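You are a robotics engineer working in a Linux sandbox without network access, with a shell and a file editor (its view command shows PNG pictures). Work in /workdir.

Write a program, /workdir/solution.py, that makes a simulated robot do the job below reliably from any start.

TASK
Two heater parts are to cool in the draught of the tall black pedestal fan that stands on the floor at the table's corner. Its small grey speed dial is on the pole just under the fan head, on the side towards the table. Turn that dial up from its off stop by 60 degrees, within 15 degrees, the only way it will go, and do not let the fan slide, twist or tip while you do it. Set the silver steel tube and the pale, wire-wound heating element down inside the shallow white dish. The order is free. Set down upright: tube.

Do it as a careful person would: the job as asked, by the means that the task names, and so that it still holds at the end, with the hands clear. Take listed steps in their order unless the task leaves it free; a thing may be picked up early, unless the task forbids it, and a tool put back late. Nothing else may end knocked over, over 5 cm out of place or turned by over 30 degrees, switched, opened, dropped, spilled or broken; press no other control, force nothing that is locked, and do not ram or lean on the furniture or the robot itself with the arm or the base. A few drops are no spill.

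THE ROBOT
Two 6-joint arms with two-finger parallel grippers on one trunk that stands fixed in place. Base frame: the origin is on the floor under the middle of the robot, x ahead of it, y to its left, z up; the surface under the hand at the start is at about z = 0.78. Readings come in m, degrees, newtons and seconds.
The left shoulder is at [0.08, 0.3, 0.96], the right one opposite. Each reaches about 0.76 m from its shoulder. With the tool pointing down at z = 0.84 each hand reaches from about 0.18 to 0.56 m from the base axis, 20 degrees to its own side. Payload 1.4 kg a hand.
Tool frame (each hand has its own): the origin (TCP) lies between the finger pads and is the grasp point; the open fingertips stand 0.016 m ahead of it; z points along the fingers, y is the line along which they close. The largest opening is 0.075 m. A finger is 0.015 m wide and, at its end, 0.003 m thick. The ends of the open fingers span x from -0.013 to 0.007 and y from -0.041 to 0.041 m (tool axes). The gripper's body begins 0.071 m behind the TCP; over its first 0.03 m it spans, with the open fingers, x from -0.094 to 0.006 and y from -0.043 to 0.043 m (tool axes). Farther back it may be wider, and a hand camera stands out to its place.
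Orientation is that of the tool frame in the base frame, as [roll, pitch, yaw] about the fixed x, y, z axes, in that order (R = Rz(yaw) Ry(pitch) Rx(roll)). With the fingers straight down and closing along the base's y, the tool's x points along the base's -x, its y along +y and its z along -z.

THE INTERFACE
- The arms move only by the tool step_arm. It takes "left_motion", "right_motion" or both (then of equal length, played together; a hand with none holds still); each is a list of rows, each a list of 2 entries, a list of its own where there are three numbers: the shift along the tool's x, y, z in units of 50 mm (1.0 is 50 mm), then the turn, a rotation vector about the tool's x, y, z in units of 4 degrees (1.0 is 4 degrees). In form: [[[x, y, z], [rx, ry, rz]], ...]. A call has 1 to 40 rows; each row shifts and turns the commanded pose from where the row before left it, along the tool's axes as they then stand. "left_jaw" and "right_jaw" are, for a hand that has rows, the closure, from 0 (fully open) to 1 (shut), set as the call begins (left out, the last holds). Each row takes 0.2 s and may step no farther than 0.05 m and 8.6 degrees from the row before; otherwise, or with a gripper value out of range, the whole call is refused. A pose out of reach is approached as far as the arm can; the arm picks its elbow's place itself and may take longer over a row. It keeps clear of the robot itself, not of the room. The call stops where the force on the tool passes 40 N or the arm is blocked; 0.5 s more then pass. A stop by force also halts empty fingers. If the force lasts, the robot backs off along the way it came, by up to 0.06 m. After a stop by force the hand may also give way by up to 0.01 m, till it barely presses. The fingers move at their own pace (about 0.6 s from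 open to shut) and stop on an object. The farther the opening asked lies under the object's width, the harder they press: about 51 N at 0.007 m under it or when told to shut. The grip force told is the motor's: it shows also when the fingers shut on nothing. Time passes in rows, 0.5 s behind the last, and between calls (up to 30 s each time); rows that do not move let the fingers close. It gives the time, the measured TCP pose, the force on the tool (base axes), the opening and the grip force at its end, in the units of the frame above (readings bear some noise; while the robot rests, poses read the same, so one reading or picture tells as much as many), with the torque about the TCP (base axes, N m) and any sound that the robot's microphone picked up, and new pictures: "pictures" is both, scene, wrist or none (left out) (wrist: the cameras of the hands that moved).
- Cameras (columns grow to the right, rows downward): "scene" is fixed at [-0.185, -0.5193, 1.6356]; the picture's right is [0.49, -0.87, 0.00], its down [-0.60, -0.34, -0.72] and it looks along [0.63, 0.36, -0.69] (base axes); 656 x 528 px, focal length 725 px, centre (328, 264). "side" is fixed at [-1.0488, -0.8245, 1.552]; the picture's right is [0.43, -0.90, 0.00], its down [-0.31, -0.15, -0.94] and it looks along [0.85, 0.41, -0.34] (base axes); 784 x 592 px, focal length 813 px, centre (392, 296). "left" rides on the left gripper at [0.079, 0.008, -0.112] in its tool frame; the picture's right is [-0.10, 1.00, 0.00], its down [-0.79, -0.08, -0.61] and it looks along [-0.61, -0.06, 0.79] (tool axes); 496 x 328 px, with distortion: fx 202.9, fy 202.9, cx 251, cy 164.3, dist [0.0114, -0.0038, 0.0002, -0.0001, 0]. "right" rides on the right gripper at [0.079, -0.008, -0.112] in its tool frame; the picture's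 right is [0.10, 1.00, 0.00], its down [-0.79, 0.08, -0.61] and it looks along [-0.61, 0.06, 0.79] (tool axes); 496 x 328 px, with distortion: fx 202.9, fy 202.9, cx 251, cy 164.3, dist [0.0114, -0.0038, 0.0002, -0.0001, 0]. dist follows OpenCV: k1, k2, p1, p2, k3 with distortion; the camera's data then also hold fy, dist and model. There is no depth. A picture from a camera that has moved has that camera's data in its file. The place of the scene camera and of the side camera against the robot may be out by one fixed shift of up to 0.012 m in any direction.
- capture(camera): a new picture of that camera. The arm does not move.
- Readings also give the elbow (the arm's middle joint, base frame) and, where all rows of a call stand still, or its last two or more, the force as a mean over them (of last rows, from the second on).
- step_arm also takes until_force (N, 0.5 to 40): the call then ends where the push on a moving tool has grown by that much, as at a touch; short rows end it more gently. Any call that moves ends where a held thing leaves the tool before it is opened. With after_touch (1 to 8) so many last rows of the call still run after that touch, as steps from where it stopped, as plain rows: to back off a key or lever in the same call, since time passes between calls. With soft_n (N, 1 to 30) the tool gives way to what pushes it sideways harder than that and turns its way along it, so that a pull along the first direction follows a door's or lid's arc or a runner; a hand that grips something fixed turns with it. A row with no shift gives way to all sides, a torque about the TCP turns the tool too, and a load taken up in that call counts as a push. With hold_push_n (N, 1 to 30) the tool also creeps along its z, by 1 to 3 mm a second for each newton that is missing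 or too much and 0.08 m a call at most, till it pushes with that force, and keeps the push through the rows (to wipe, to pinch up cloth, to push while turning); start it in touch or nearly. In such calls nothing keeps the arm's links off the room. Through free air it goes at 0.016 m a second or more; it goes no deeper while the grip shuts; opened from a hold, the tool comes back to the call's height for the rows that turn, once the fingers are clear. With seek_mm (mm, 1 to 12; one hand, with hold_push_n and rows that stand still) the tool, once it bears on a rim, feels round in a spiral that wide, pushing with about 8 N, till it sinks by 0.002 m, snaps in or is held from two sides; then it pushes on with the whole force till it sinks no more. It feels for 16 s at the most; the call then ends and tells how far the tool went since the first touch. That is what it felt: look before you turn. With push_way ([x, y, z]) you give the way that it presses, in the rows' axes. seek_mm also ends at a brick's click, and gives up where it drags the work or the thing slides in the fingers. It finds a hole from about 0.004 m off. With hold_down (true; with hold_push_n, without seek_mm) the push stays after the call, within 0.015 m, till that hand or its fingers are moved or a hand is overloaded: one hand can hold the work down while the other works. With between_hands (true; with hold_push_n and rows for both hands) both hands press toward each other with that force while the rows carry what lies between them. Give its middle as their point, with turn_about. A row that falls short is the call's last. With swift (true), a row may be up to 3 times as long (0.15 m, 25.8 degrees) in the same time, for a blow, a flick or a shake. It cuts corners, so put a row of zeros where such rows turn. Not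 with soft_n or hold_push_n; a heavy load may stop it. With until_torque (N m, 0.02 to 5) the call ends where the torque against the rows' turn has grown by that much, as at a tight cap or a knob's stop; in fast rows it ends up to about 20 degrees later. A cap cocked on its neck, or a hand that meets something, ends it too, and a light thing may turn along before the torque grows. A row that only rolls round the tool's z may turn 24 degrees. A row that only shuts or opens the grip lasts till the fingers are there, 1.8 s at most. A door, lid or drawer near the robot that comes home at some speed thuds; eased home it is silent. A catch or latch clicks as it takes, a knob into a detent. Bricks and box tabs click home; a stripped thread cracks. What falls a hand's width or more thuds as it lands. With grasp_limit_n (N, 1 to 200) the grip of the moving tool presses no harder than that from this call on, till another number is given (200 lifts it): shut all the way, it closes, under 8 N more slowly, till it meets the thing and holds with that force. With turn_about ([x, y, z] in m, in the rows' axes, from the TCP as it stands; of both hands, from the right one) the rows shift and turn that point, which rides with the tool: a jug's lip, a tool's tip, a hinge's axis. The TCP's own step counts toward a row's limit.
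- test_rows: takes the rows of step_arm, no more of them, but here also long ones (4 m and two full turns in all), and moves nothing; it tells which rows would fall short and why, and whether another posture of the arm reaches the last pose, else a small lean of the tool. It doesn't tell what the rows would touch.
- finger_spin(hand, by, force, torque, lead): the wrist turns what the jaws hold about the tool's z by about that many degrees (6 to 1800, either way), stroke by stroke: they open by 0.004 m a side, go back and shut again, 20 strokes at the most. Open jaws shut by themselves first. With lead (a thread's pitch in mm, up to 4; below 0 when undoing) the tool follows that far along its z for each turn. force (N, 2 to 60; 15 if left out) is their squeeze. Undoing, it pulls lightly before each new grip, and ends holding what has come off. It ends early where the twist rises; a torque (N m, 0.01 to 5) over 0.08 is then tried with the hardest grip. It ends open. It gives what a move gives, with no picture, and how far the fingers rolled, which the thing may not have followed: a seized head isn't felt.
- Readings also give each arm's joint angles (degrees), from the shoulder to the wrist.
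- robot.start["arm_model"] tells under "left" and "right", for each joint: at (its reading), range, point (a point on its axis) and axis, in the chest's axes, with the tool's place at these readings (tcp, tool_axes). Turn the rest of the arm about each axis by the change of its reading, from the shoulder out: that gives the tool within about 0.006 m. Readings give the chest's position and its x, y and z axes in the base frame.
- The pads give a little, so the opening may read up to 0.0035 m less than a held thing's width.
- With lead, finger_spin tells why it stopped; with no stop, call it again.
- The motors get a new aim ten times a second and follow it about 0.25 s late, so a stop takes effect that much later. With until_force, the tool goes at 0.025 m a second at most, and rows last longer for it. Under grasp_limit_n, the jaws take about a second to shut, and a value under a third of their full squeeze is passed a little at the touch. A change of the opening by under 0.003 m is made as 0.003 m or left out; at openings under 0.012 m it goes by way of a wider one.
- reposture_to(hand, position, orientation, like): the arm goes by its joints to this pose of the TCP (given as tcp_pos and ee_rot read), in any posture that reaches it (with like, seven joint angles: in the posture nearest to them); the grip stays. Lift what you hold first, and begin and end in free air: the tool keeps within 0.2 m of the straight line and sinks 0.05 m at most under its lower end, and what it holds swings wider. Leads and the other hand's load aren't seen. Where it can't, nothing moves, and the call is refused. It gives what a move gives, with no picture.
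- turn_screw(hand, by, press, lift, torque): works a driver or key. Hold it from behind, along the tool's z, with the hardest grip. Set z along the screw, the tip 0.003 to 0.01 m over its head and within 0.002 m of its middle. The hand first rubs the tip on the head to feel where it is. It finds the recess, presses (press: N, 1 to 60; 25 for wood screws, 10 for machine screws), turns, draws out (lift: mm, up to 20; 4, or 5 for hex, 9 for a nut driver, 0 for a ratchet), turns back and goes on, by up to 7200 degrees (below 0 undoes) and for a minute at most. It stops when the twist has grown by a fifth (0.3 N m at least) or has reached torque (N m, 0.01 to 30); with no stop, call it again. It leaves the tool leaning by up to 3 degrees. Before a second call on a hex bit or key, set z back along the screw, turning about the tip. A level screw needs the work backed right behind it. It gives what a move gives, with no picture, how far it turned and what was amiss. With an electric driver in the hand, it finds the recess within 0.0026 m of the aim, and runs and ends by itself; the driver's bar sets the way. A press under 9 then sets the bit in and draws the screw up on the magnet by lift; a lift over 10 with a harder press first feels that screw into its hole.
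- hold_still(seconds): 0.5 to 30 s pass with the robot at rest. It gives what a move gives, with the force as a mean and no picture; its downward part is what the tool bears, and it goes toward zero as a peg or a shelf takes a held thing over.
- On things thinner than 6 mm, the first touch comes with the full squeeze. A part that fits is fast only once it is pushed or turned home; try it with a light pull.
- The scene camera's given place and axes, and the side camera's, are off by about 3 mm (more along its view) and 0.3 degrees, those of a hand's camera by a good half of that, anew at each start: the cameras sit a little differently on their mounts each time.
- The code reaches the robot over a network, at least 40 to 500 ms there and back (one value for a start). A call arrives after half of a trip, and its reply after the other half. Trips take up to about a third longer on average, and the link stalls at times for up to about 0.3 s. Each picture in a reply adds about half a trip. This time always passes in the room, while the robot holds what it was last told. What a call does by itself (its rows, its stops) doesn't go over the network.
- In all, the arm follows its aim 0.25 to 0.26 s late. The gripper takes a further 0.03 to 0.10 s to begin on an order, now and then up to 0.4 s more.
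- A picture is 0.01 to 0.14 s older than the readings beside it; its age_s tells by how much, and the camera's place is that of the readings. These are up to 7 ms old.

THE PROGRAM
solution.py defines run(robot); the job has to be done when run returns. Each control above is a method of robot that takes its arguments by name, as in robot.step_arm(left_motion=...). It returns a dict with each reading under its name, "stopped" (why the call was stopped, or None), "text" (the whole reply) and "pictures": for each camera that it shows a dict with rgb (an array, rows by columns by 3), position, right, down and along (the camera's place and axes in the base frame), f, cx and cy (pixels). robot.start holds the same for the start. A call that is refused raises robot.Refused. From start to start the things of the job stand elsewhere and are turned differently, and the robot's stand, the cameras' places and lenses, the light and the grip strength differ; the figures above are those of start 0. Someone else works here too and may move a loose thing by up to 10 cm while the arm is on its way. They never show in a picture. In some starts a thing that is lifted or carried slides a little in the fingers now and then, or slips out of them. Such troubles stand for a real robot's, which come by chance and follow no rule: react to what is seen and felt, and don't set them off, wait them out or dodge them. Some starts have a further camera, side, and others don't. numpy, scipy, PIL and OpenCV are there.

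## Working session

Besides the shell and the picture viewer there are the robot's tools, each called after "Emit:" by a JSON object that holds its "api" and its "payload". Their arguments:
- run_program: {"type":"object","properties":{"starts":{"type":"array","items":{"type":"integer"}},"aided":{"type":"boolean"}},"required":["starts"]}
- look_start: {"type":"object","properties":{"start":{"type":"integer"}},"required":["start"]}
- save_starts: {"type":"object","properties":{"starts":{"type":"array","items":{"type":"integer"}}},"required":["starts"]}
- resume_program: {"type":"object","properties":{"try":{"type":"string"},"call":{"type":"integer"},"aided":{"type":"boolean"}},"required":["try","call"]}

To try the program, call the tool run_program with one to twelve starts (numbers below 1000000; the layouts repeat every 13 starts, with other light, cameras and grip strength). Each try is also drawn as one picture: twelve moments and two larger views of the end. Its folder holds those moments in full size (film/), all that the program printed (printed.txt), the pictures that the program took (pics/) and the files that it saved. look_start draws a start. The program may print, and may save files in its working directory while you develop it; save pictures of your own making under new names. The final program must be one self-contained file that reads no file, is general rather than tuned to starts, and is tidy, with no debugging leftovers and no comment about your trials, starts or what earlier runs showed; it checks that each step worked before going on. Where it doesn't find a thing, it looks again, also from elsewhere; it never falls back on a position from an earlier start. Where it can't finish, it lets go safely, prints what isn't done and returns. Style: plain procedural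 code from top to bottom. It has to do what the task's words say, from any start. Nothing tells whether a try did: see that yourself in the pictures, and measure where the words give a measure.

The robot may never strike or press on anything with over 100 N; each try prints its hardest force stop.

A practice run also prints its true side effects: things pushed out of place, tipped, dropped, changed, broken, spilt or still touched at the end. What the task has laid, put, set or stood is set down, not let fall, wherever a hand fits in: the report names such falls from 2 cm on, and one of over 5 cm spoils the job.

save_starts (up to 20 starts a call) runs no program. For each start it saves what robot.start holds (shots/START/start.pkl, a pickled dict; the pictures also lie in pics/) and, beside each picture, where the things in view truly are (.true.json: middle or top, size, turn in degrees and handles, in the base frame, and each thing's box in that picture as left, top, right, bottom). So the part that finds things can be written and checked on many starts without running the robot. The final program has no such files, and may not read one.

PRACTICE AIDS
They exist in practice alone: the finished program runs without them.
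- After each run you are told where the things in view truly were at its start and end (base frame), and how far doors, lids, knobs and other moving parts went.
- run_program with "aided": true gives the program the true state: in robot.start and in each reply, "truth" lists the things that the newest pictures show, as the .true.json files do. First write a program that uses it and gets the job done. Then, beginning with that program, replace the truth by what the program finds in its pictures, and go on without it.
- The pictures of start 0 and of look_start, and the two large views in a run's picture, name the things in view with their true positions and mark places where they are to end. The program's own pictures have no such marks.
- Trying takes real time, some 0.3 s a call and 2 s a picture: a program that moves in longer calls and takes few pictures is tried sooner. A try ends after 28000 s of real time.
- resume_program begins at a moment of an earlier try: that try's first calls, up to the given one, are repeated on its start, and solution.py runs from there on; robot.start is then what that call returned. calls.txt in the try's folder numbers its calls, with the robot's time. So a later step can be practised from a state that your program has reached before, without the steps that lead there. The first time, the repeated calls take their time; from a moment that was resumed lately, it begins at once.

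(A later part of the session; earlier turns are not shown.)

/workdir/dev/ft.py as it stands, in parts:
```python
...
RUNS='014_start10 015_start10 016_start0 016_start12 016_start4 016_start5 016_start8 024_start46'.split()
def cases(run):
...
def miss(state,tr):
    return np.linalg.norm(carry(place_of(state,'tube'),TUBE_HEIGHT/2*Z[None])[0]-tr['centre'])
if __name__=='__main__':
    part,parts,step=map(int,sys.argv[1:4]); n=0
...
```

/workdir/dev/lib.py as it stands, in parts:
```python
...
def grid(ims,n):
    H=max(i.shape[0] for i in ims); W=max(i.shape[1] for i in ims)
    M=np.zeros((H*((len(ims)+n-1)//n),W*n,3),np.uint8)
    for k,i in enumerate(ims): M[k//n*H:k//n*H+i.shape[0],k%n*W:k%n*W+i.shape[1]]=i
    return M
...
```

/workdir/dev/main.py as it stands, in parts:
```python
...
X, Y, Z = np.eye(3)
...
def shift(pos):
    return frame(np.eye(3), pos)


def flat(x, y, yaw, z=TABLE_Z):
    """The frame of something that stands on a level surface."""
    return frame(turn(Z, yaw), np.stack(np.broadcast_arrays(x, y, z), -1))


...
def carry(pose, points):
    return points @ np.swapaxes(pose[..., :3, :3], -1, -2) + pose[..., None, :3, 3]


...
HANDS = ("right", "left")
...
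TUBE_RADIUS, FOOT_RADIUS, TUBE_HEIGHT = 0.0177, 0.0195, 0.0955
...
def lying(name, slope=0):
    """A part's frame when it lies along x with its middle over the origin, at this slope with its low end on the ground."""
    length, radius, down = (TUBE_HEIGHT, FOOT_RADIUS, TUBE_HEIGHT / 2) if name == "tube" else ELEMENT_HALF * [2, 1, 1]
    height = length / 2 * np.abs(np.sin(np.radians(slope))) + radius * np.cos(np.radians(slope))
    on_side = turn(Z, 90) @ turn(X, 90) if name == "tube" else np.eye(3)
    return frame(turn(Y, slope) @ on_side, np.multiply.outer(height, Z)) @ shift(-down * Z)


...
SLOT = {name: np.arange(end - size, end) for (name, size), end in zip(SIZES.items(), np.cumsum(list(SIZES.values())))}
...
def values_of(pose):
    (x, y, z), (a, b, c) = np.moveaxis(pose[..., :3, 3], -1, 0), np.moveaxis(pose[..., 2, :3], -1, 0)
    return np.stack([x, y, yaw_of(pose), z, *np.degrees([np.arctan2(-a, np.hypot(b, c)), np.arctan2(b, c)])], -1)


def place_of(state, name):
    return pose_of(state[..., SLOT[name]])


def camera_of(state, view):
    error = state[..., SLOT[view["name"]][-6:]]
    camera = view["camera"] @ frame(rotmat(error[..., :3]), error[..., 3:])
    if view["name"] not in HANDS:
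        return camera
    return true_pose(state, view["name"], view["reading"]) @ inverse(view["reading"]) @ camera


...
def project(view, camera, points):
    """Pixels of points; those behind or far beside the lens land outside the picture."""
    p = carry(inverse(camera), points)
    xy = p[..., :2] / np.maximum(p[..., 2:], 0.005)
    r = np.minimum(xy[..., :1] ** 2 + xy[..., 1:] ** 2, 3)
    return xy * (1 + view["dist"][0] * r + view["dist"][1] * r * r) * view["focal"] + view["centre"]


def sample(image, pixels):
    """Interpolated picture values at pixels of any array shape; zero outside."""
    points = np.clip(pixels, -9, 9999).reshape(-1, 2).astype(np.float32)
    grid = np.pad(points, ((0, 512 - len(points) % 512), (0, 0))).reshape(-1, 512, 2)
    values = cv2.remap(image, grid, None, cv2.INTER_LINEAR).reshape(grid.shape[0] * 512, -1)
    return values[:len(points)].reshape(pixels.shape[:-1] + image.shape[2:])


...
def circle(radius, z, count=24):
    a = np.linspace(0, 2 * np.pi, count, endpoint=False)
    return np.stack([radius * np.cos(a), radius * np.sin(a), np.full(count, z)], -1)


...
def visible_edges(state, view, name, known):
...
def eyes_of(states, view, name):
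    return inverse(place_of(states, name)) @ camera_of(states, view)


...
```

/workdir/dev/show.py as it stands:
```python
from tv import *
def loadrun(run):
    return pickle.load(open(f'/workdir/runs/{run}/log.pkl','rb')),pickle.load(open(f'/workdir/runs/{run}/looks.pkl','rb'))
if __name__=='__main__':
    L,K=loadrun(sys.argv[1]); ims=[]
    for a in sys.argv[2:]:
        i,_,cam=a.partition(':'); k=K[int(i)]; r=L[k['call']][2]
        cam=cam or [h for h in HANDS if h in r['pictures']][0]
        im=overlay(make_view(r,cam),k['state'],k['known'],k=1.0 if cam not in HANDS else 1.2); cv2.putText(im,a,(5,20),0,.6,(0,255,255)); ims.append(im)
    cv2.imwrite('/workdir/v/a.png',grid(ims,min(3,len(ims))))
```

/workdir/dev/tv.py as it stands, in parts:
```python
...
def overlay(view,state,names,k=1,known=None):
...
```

View /workdir/v/a.png

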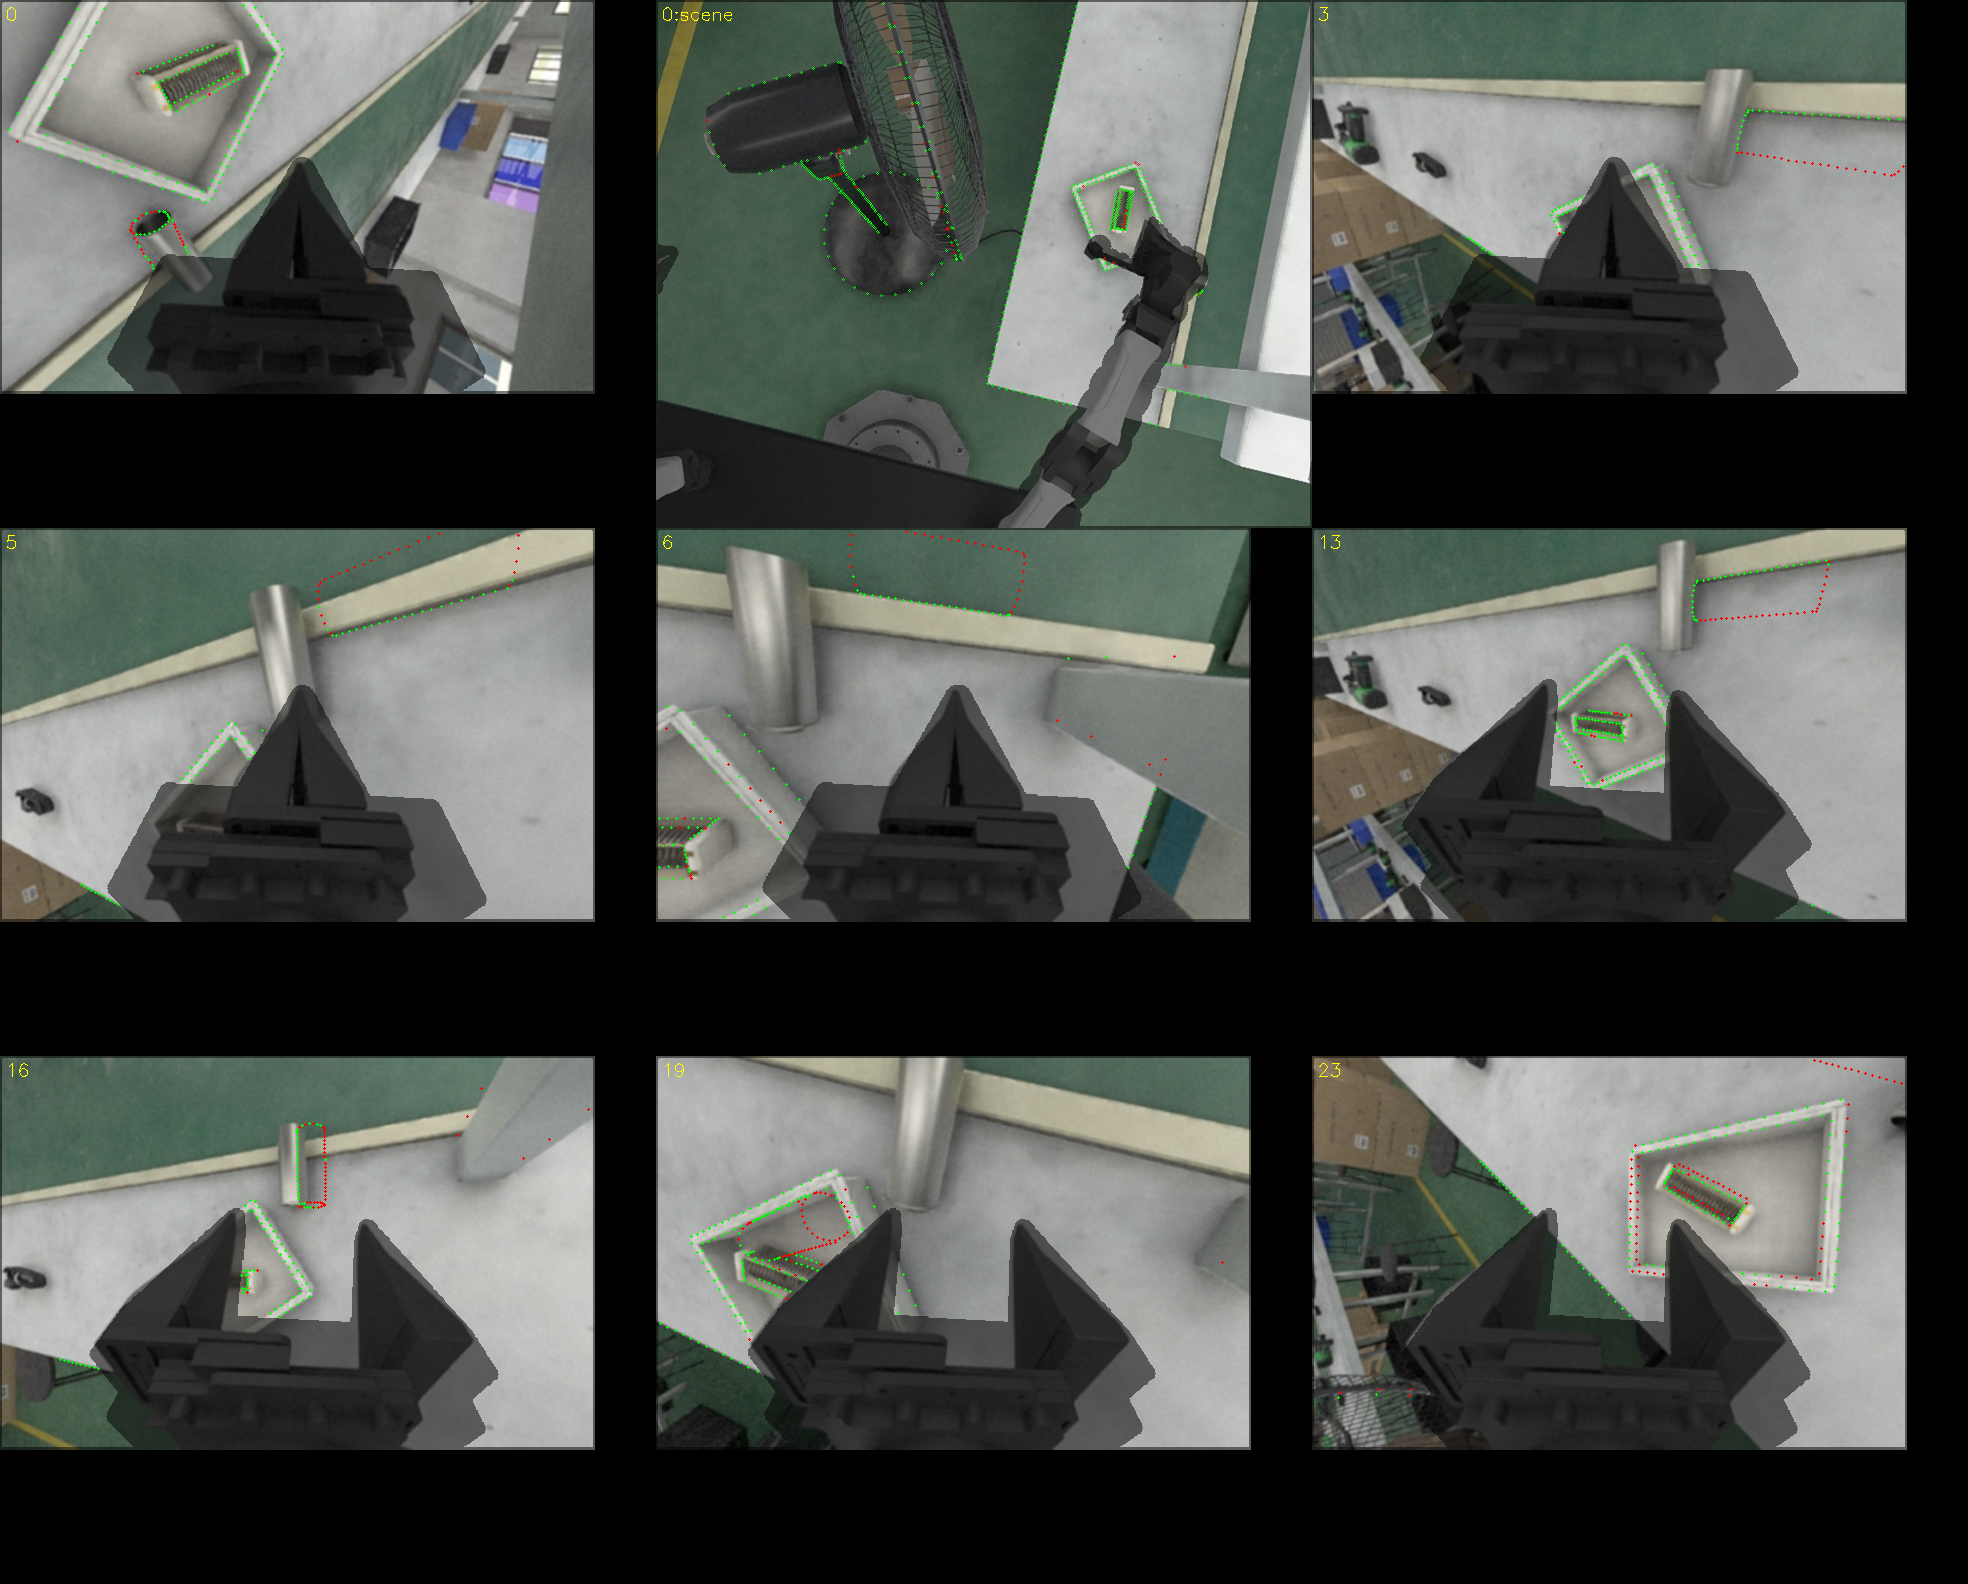

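```bash
cd /workdir/dev; cat > fv.py <<'E'
from ft import *
ims=[]
for a in sys.argv[1:]:
    run,idx=a.split(':'); idx=[int(x) for x in idx.split(',')]
    for i,b,views,tr,k in cases(run):
        if i in idx:
            print(run,i,tr,len(views))
            for v in [v for v in views if v['name'] in HANDS][:2]:
                im=overlay(v,k['state'],k['known'],k=1.0); p=project(v,camera_of(k['state'],v),np.array([tr['centre']]))[0]
                cv2.drawMarker(im,p.round().astype(int).tolist(),(255,0,255),0,6); cv2.putText(im,run+' %d'%i,(5,20),0,.6,(0,255,255)); ims.append(im)
cv2.imwrite('/workdir/v/a.png',grid(ims,4))
E
python fv.py 016_start0:21,23,25 016_start5:19,20,22,23,27,33,34 016_start12:7,8,25,34 | cut -c1-260
```

```text
016_start0 21 {'name': 'sample heater tube', 'centre': [0.536, -0.383, 0.82], 'size': [0.039, 0.037, 0.095], 'yaw': 22.0, 'tilt': 67, 'foot_top_z': [0.781, 0.859]} 2
016_start0 23 {'name': 'sample heater tube', 'centre': [0.536, -0.383, 0.82], 'size': [0.039, 0.037, 0.095], 'yaw': 22.0, 'tilt': 67, 'foot_top_z': [0.781, 0.859]} 4
016_start0 25 {'name': 'sample heater tube', 'centre': [0.536, -0.383, 0.82], 'size': [0.039, 0.037, 0.095], 'yaw': 22.0, 'tilt': 67, 'foot_top_z': [0.781, 0.859]} 2
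016_start5 19 {'name': 'sample heater tube', 'centre': [0.786, -0.162, 0.803], 'size': [0.039, 0.037, 0.095], 'yaw': -176.0, 'tilt': 90, 'foot_top_z': [0.784, 0.821]} 2
016_start5 20 {'name': 'sample heater tube', 'centre': [0.786, -0.162, 0.803], 'size': [0.039, 0.037, 0.095], 'yaw': -176.0, 'tilt': 90, 'foot_top_z': [0.784, 0.821]} 2
016_start5 22 {'name': 'sample heater tube', 'centre': [0.786, -0.162, 0.803], 'size': [0.039, 0.037, 0.095], 'yaw': -176.0, 'tilt': 90, 'foot_top_z': [0.784, 0.821]} 4
016_start5 23 {'name': 'sample heater tube', 'centre': [0.786, -0.162, 0.803], 'size': [0.039, 0.037, 0.095], 'yaw': -176.0, 'tilt': 90, 'foot_top_z': [0.784, 0.821]} 2
016_start5 27 {'name': 'sample heater tube', 'centre': [0.786, -0.162, 0.803], 'size': [0.039, 0.037, 0.095], 'yaw': -176.0, 'tilt': 90, 'foot_top_z': [0.784, 0.821]} 2
016_start5 33 {'name': 'sample heater tube', 'centre': [0.787, -0.162, 0.803], 'size': [0.039, 0.037, 0.095], 'yaw': -176.0, 'tilt': 90, 'foot_top_z': [0.784, 0.821]} 4
016_start5 34 {'name': 'sample heater tube', 'centre': [0.787, -0.162, 0.803], 'size': [0.039, 0.037, 0.095], 'yaw': -176.0, 'tilt': 90, 'foot_top_z': [0.784, 0.821]} 2
016_start12 7 {'name': 'sample heater tube', 'centre': [0.741, -0.295, 0.803], 'size': [0.039, 0.037, 0.095], 'yaw': -123.0, 'tilt': 90, 'foot_top_z': [0.778, 0.827]} 2
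016_start12 8 {'name': 'sample heater tube', 'centre': [0.741, -0.295, 0.803], 'size': [0.039, 0.037, 0.095], 'yaw': -123.0, 'tilt': 90, 'foot_top_z': [0.778, 0.827]} 2
016_start12 25 {'name': 'sample heater tube', 'centre': [0.741, -0.295, 0.803], 'size': [0.039, 0.037, 0.095], 'yaw': -123.0, 'tilt': 90, 'foot_top_z': [0.778, 0.827]} 2
016_start12 34 {'name': 'sample heater tube', 'centre': [0.741, -0.295, 0.803], 'size': [0.039, 0.037, 0.095], 'yaw': -123.0, 'tilt': 90, 'foot_top_z': [0.778, 0.827]} 4
```

View /workdir/v/a.png

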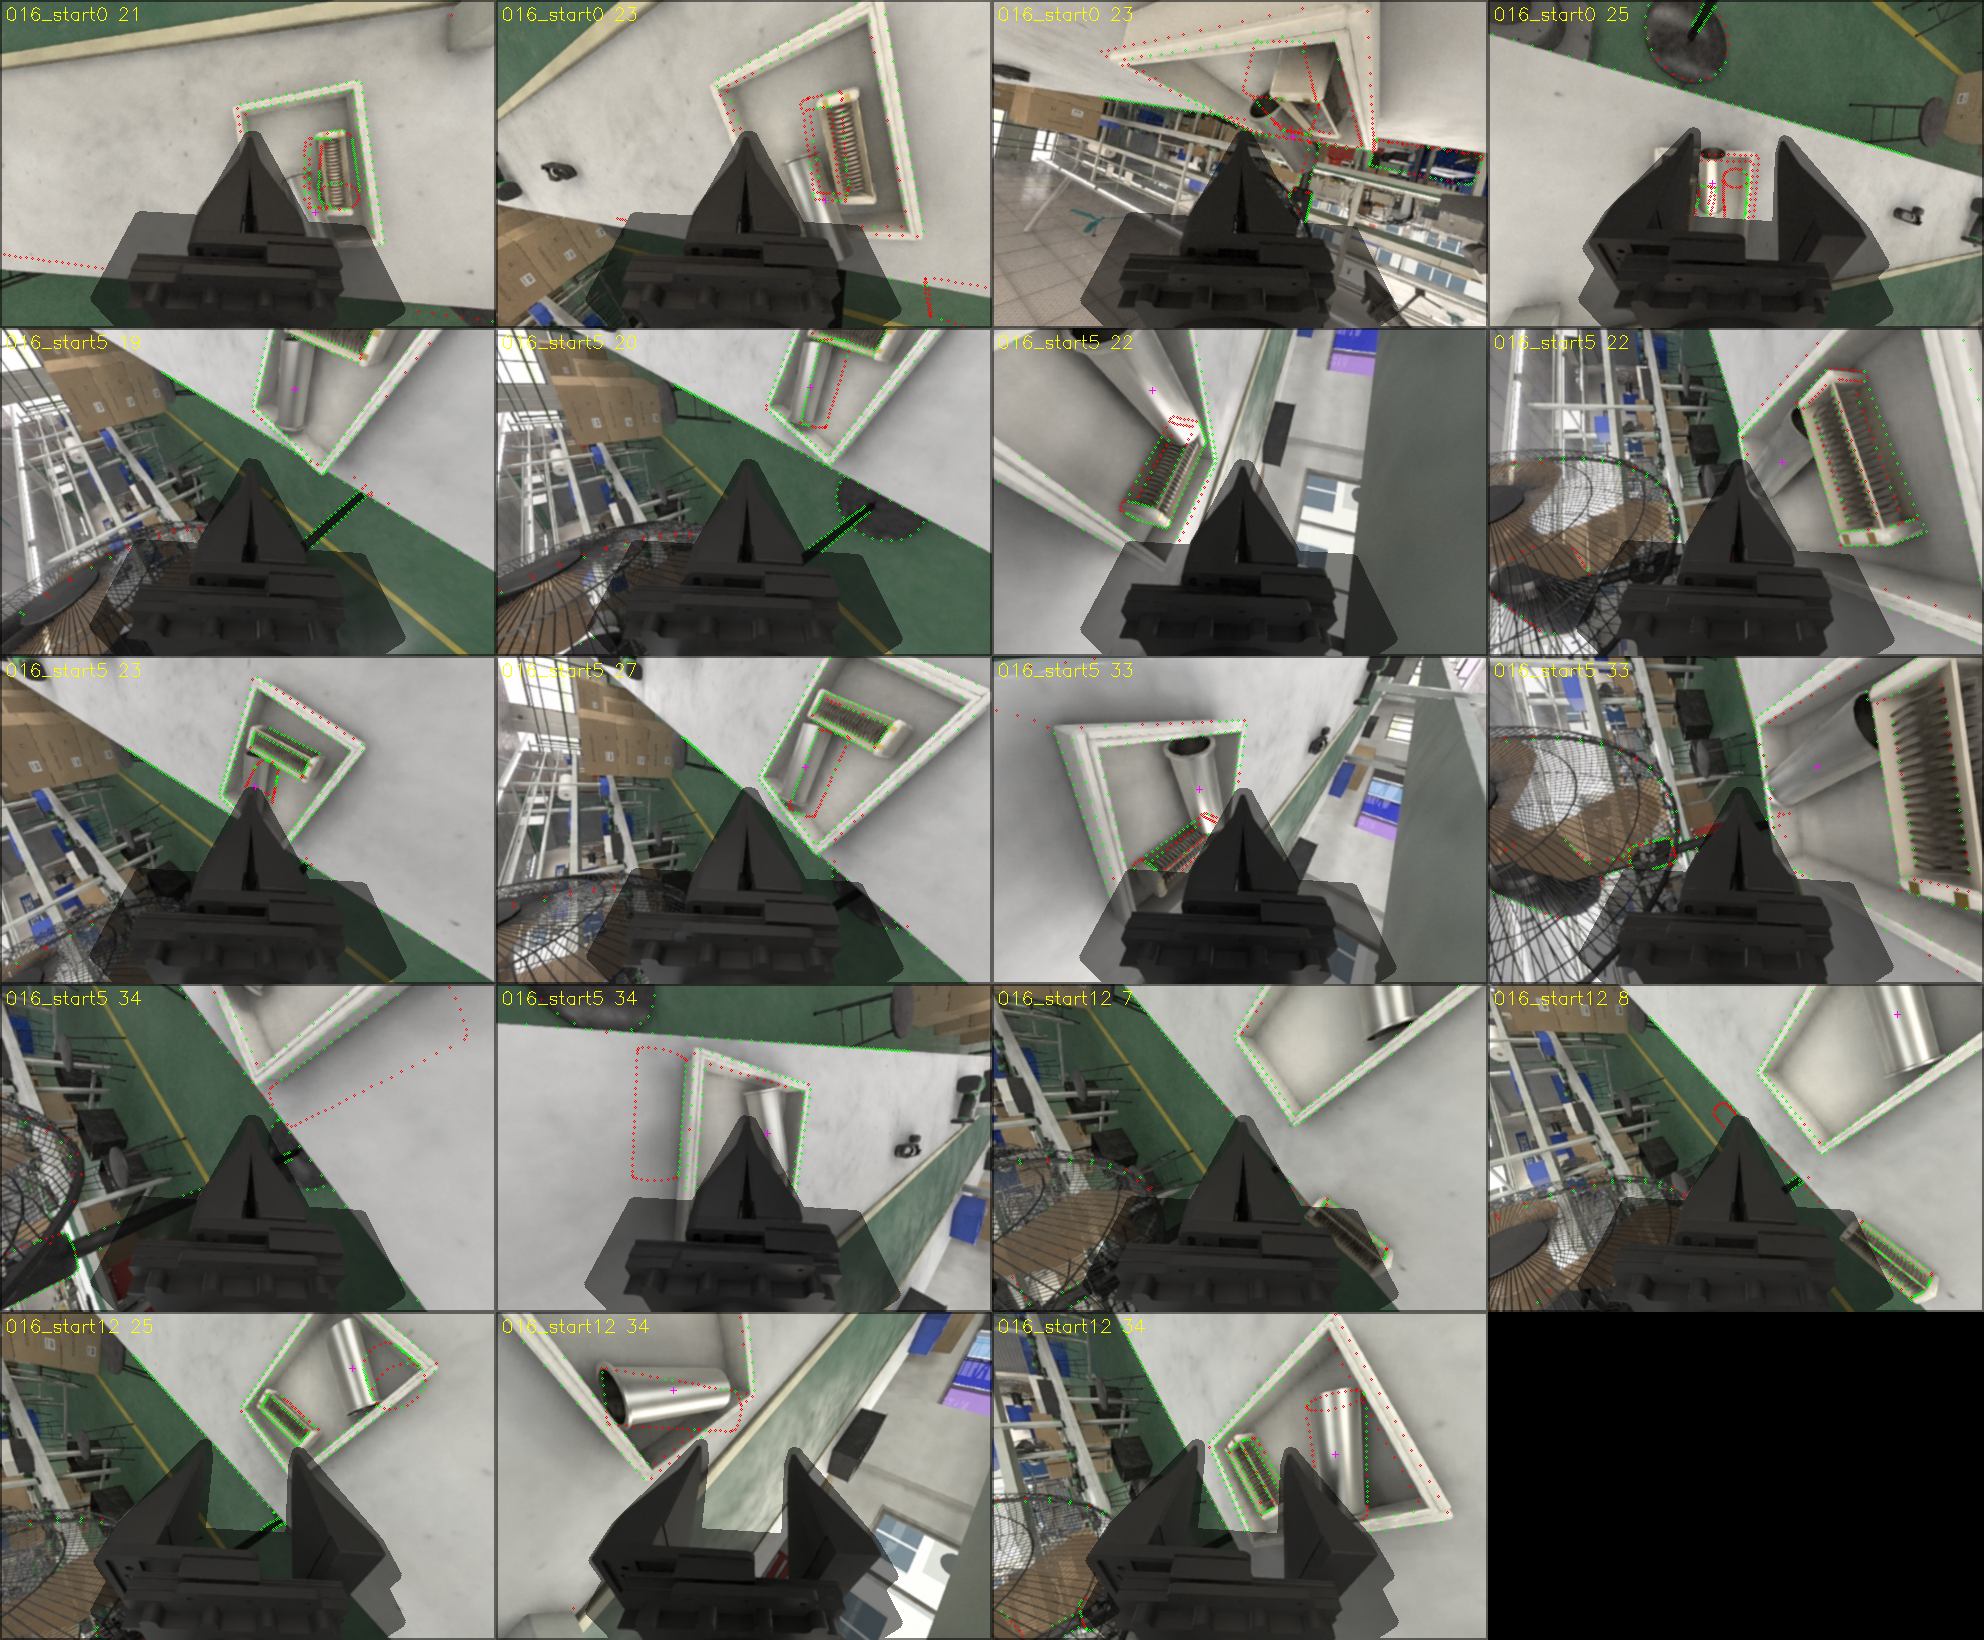

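```bash
cd /workdir/dev; cat > fc.py <<'E'
from ft import *
# cache cases, with all candidate fits
out=[]
for run in RUNS:
    last=None
    for i,b,views,tr,k in cases(run):
        if tr['centre'][2]<.7: continue
        m=miss(k['state'],tr) if 'tube' in k['known'] else None
        ax=place_of(k['state'],'tube')[:3,2]
        key=(tuple(np.round(tr['centre'],2)),tr.get('yaw'),tr['tilt'])
        if key!=last or (m is not None and m<.003): print(run,i,tr['centre'],tr.get('yaw'),tr['tilt'],None if m is None else round(m*1000),round(float(np.degrees(np.arctan2(ax[1],ax[0])))),round(float(np.degrees(np.arccos(ax[2])))))
        last=key
E
python fc.py | awk '{k=$1" "$3$4$5" "$6" "$7; c[k]++; if(c[k]<=3) print}'
```

```text
014_start10 0 [0.631, -0.291, 0.799] -80.0 90 2 10 90
014_start10 3 [0.631, -0.291, 0.799] -80.0 90 2 11 90
014_start10 6 [0.631, -0.291, 0.799] -80.0 90 1 10 90
015_start10 0 [0.631, -0.291, 0.799] -80.0 90 2 10 90
015_start10 2 [0.631, -0.291, 0.799] -80.0 90 2 10 90
015_start10 9 [0.357, -0.35, 0.799] -17.0 90 1 72 90
016_start0 21 [0.536, -0.383, 0.82] 22.0 67 62 78 37
016_start12 7 [0.741, -0.295, 0.803] -123.0 90 None 0 0
016_start12 11 [0.741, -0.295, 0.803] -123.0 90 3 147 90
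016_start12 18 [0.741, -0.295, 0.803] -123.0 90 3 -28 90
016_start5 19 [0.786, -0.162, 0.803] -176.0 90 None 0 0
016_start8 13 [0.507, -0.316, 0.799] 90.0 90 7 179 90
016_start8 22 [0.38, -0.291, 0.799] 15.0 90 3 -75 90
024_start46 0 [0.661, -0.552, 0.804] None 90 10 82 90
```

```bash
cd /workdir/dev; cat > fc.py <<'E'
from ft import *
def true_tube(run,tr):
    az=(tr['yaw']+90) if 'yaw' in tr else 82
    slope=90-tr['tilt']
    if run=='024_start46': slope=-6
    P=flat(0,0,az,0)@lying('tube',slope)
    c=carry(P,TUBE_HEIGHT/2*Z[None])[0]
    return shift(np.array(tr['centre'])-c)@P
def all_cases(step=1,part=0,runs=RUNS):
    n=0
    for run in runs:
        for i,b,views,tr,k in cases(run):
            if tr['centre'][2]<.7: continue
            n+=1
            if n%step==part: yield run,i,b,views,true_tube(run,tr),k
if __name__=='__main__':
    ims=[]; seen={}
    for run,i,b,views,P,k in all_cases():
        seen[run]=seen.get(run,0)+1
        if seen[run]%5!=1 and run not in('016_start0','024_start46'): continue
        st=k['state'].copy(); st[SLOT['tube']]=values_of(P)
        for v in views[-2:]:
            p=project(v,camera_of(st,v),carry(P,TUBE_HEIGHT/2*Z[None]))[0]
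            if sample(v['free'],p[None])[0]<.5: continue
            r=int(v['focal'][0]*.075/np.linalg.norm(camera_of(st,v)[:3,3]-P[:3,3]))
            im=gam(np.clip(np.exp(v['image'])-10,0,255)[:,:,::-1],0.7); kk=80/r
            M=np.array([[kk,0,80-kk*p[0]],[0,kk,80-kk*p[1]]]); im=cv2.warpAffine(im,M,(160,160),flags=cv2.INTER_CUBIC)
            e=visible_edges(st,v,'tube',k['known'])
            for a in project(v,eyes_of(st,v,'tube'),e[::2,:3]): cv2.circle(im,(M@np.r_[a,1]).round().astype(int).tolist(),0,(0,0,255))
            cv2.putText(im,'%s %d'%(run[1:3]+run[9:],i),(2,12),0,.4,(0,255,255)); ims.append(im)
    print(len(ims)); cv2.imwrite('/workdir/v/a.png',grid(ims,11))
E
python fc.py
```

```text
69
```

View /workdir/v/a.png

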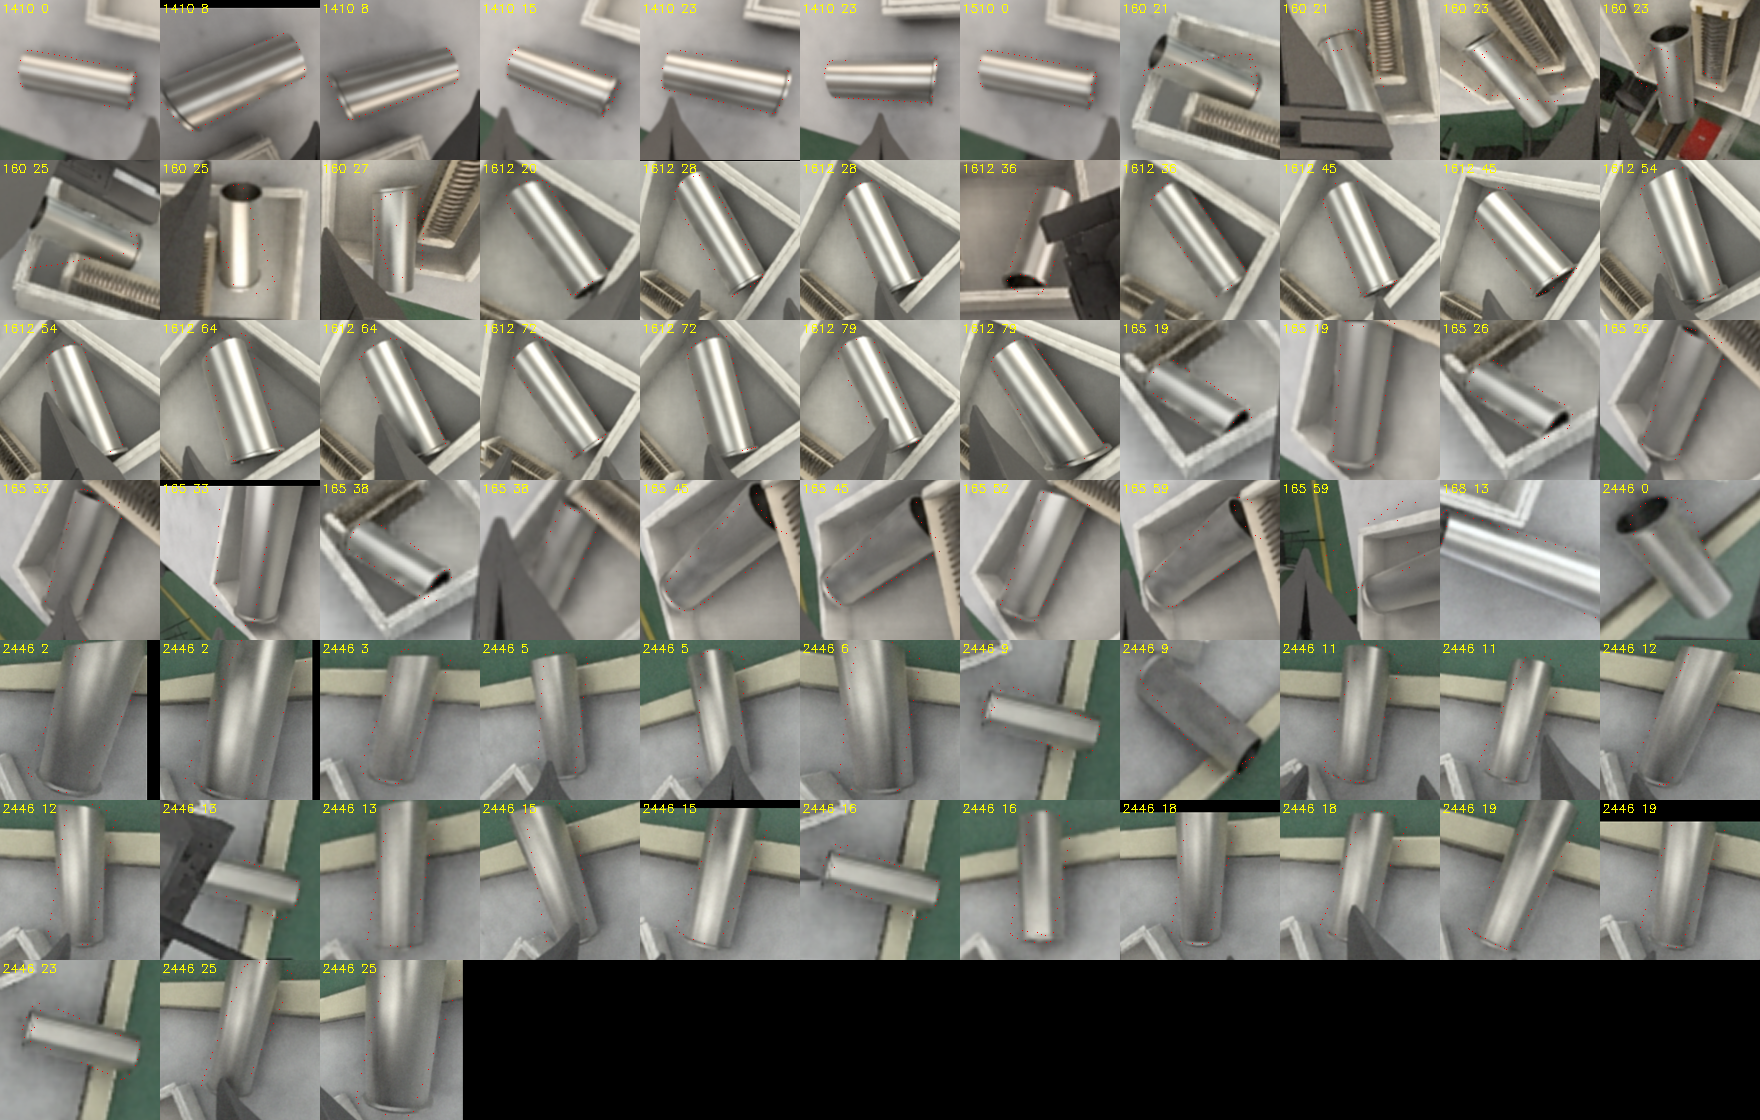

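```bash
cd /workdir/dev; cat solution_drop.py; echo ------; cat solution_wrap.py; echo -----; cat harness.py; echo -----; du -sh /workdir/runs; df -h /workdir | tail -1
```

```text
import sys; sys.path.insert(0,'/workdir/dev')
from ex import *
def run(robot):
    robot=Rec(robot); instrument(); job=start_job(robot); inject_drop(job)
    try: find_room(job); move_parts(job); print([bool(in_dish(job,n)) for n in PARTS])
    except Exception: traceback.print_exc(file=sys.stdout)
    finally: robot.save()
------
import sys; sys.path.insert(0,'/workdir/dev')
from ex import *
def run(robot):
    robot=Rec(robot); instrument(); job=start_job(robot)
    try: print(do_job(job))
    except Exception: traceback.print_exc(file=sys.stdout)
    finally: robot.save()
-----
import pickle, numpy as np, time
from core import *
from lib import truth
from dialplan import truth_world, dial_pose
np.set_printoptions(precision=4,suppress=True,linewidth=200)
class Rec:
    def __init__(s,robot):
        s.r=robot; s.start=robot.start; s.Refused=robot.Refused; s.log=[('start',{},robot.start)]
    def __getattr__(s,n):
        f=getattr(s.r,n)
        def g(**k):
            r=f(**k); s.log.append((n,k,r)); return r
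        return g
    def save(s): pickle.dump(s.log,open('log.pkl','wb'))
def newjob(robot):
    return {'robot':robot,'reply':robot.start,'command':{h:read_pose(robot.start,h) for h in HANDS}}
def all_obs(job,W,hand,room=0.01):
    o=fan_obstacles(W['fan'],room)+bench_obstacles(W['bench'],room)+ROBOT_OBSTACLES
    for k in('tube','element','dish'): o+=thing_obstacles(k,W[k],room)
    if job:
        other=HANDS[hand=='right']; c,r=body_balls(other,joints_now(job,other),opening_now(job,other))
        o.append(('balls',np.eye(4),np.c_[c,r][::2],0.03))
    return o
def travel(job,hand,goal,obs,speed=0.15,**k):
    q,m=solve_joints(hand,goal)
    path=plan_joint_path(hand,joints_now(job,hand),q,opening_now(job,hand),obs)
    if path is None: return 'no path'
    return follow(job,hand,path,speed,**k)
CAM_POS=lambda h: np.array([0.079,0.008*SIDE[h],-0.112])
def views(hand,target,obs,n,rng,dist=(0.13,0.25),minclear=0.015,N=40000):
    R=Rotation.random(N,random_state=rng.integers(1e6)).as_matrix()
    along=np.array([-0.61,0,0.79]); up=np.array([0.79,0,0.61])
    d=unit(along+up*rng.uniform(0.05,0.55,(N,1))+Y*rng.uniform(-0.5,0.5,(N,1)))*rng.uniform(*dist,(N,1))
    P=frame(R,target-(R@(d+CAM_POS(hand))[...,None])[...,0])
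    q,m=solve_joints(hand,P); P,q=P[m>8],q[m>8]
    ok=clearance(hand,q,0.075,obs)>minclear
    return P[ok],q[ok]
def spread(F,n):
    idx=[0]
    for _ in range(n-1): idx.append(int(np.argmax(np.min(np.linalg.norm(F[:,None]-F[idx],axis=-1),1))))
    return idx
def order(q0,q):
    left=list(range(len(q))); out=[]
    while left:
        i=min(left,key=lambda i:np.linalg.norm((q[i]-q0)*[1,1,1,.6,.5,.4])); left.remove(i); out.append(i); q0=q[i]
    return out
-----
3.5G	/workdir/runs
/dev/vda        252G  6.8G   75G   9% /
```

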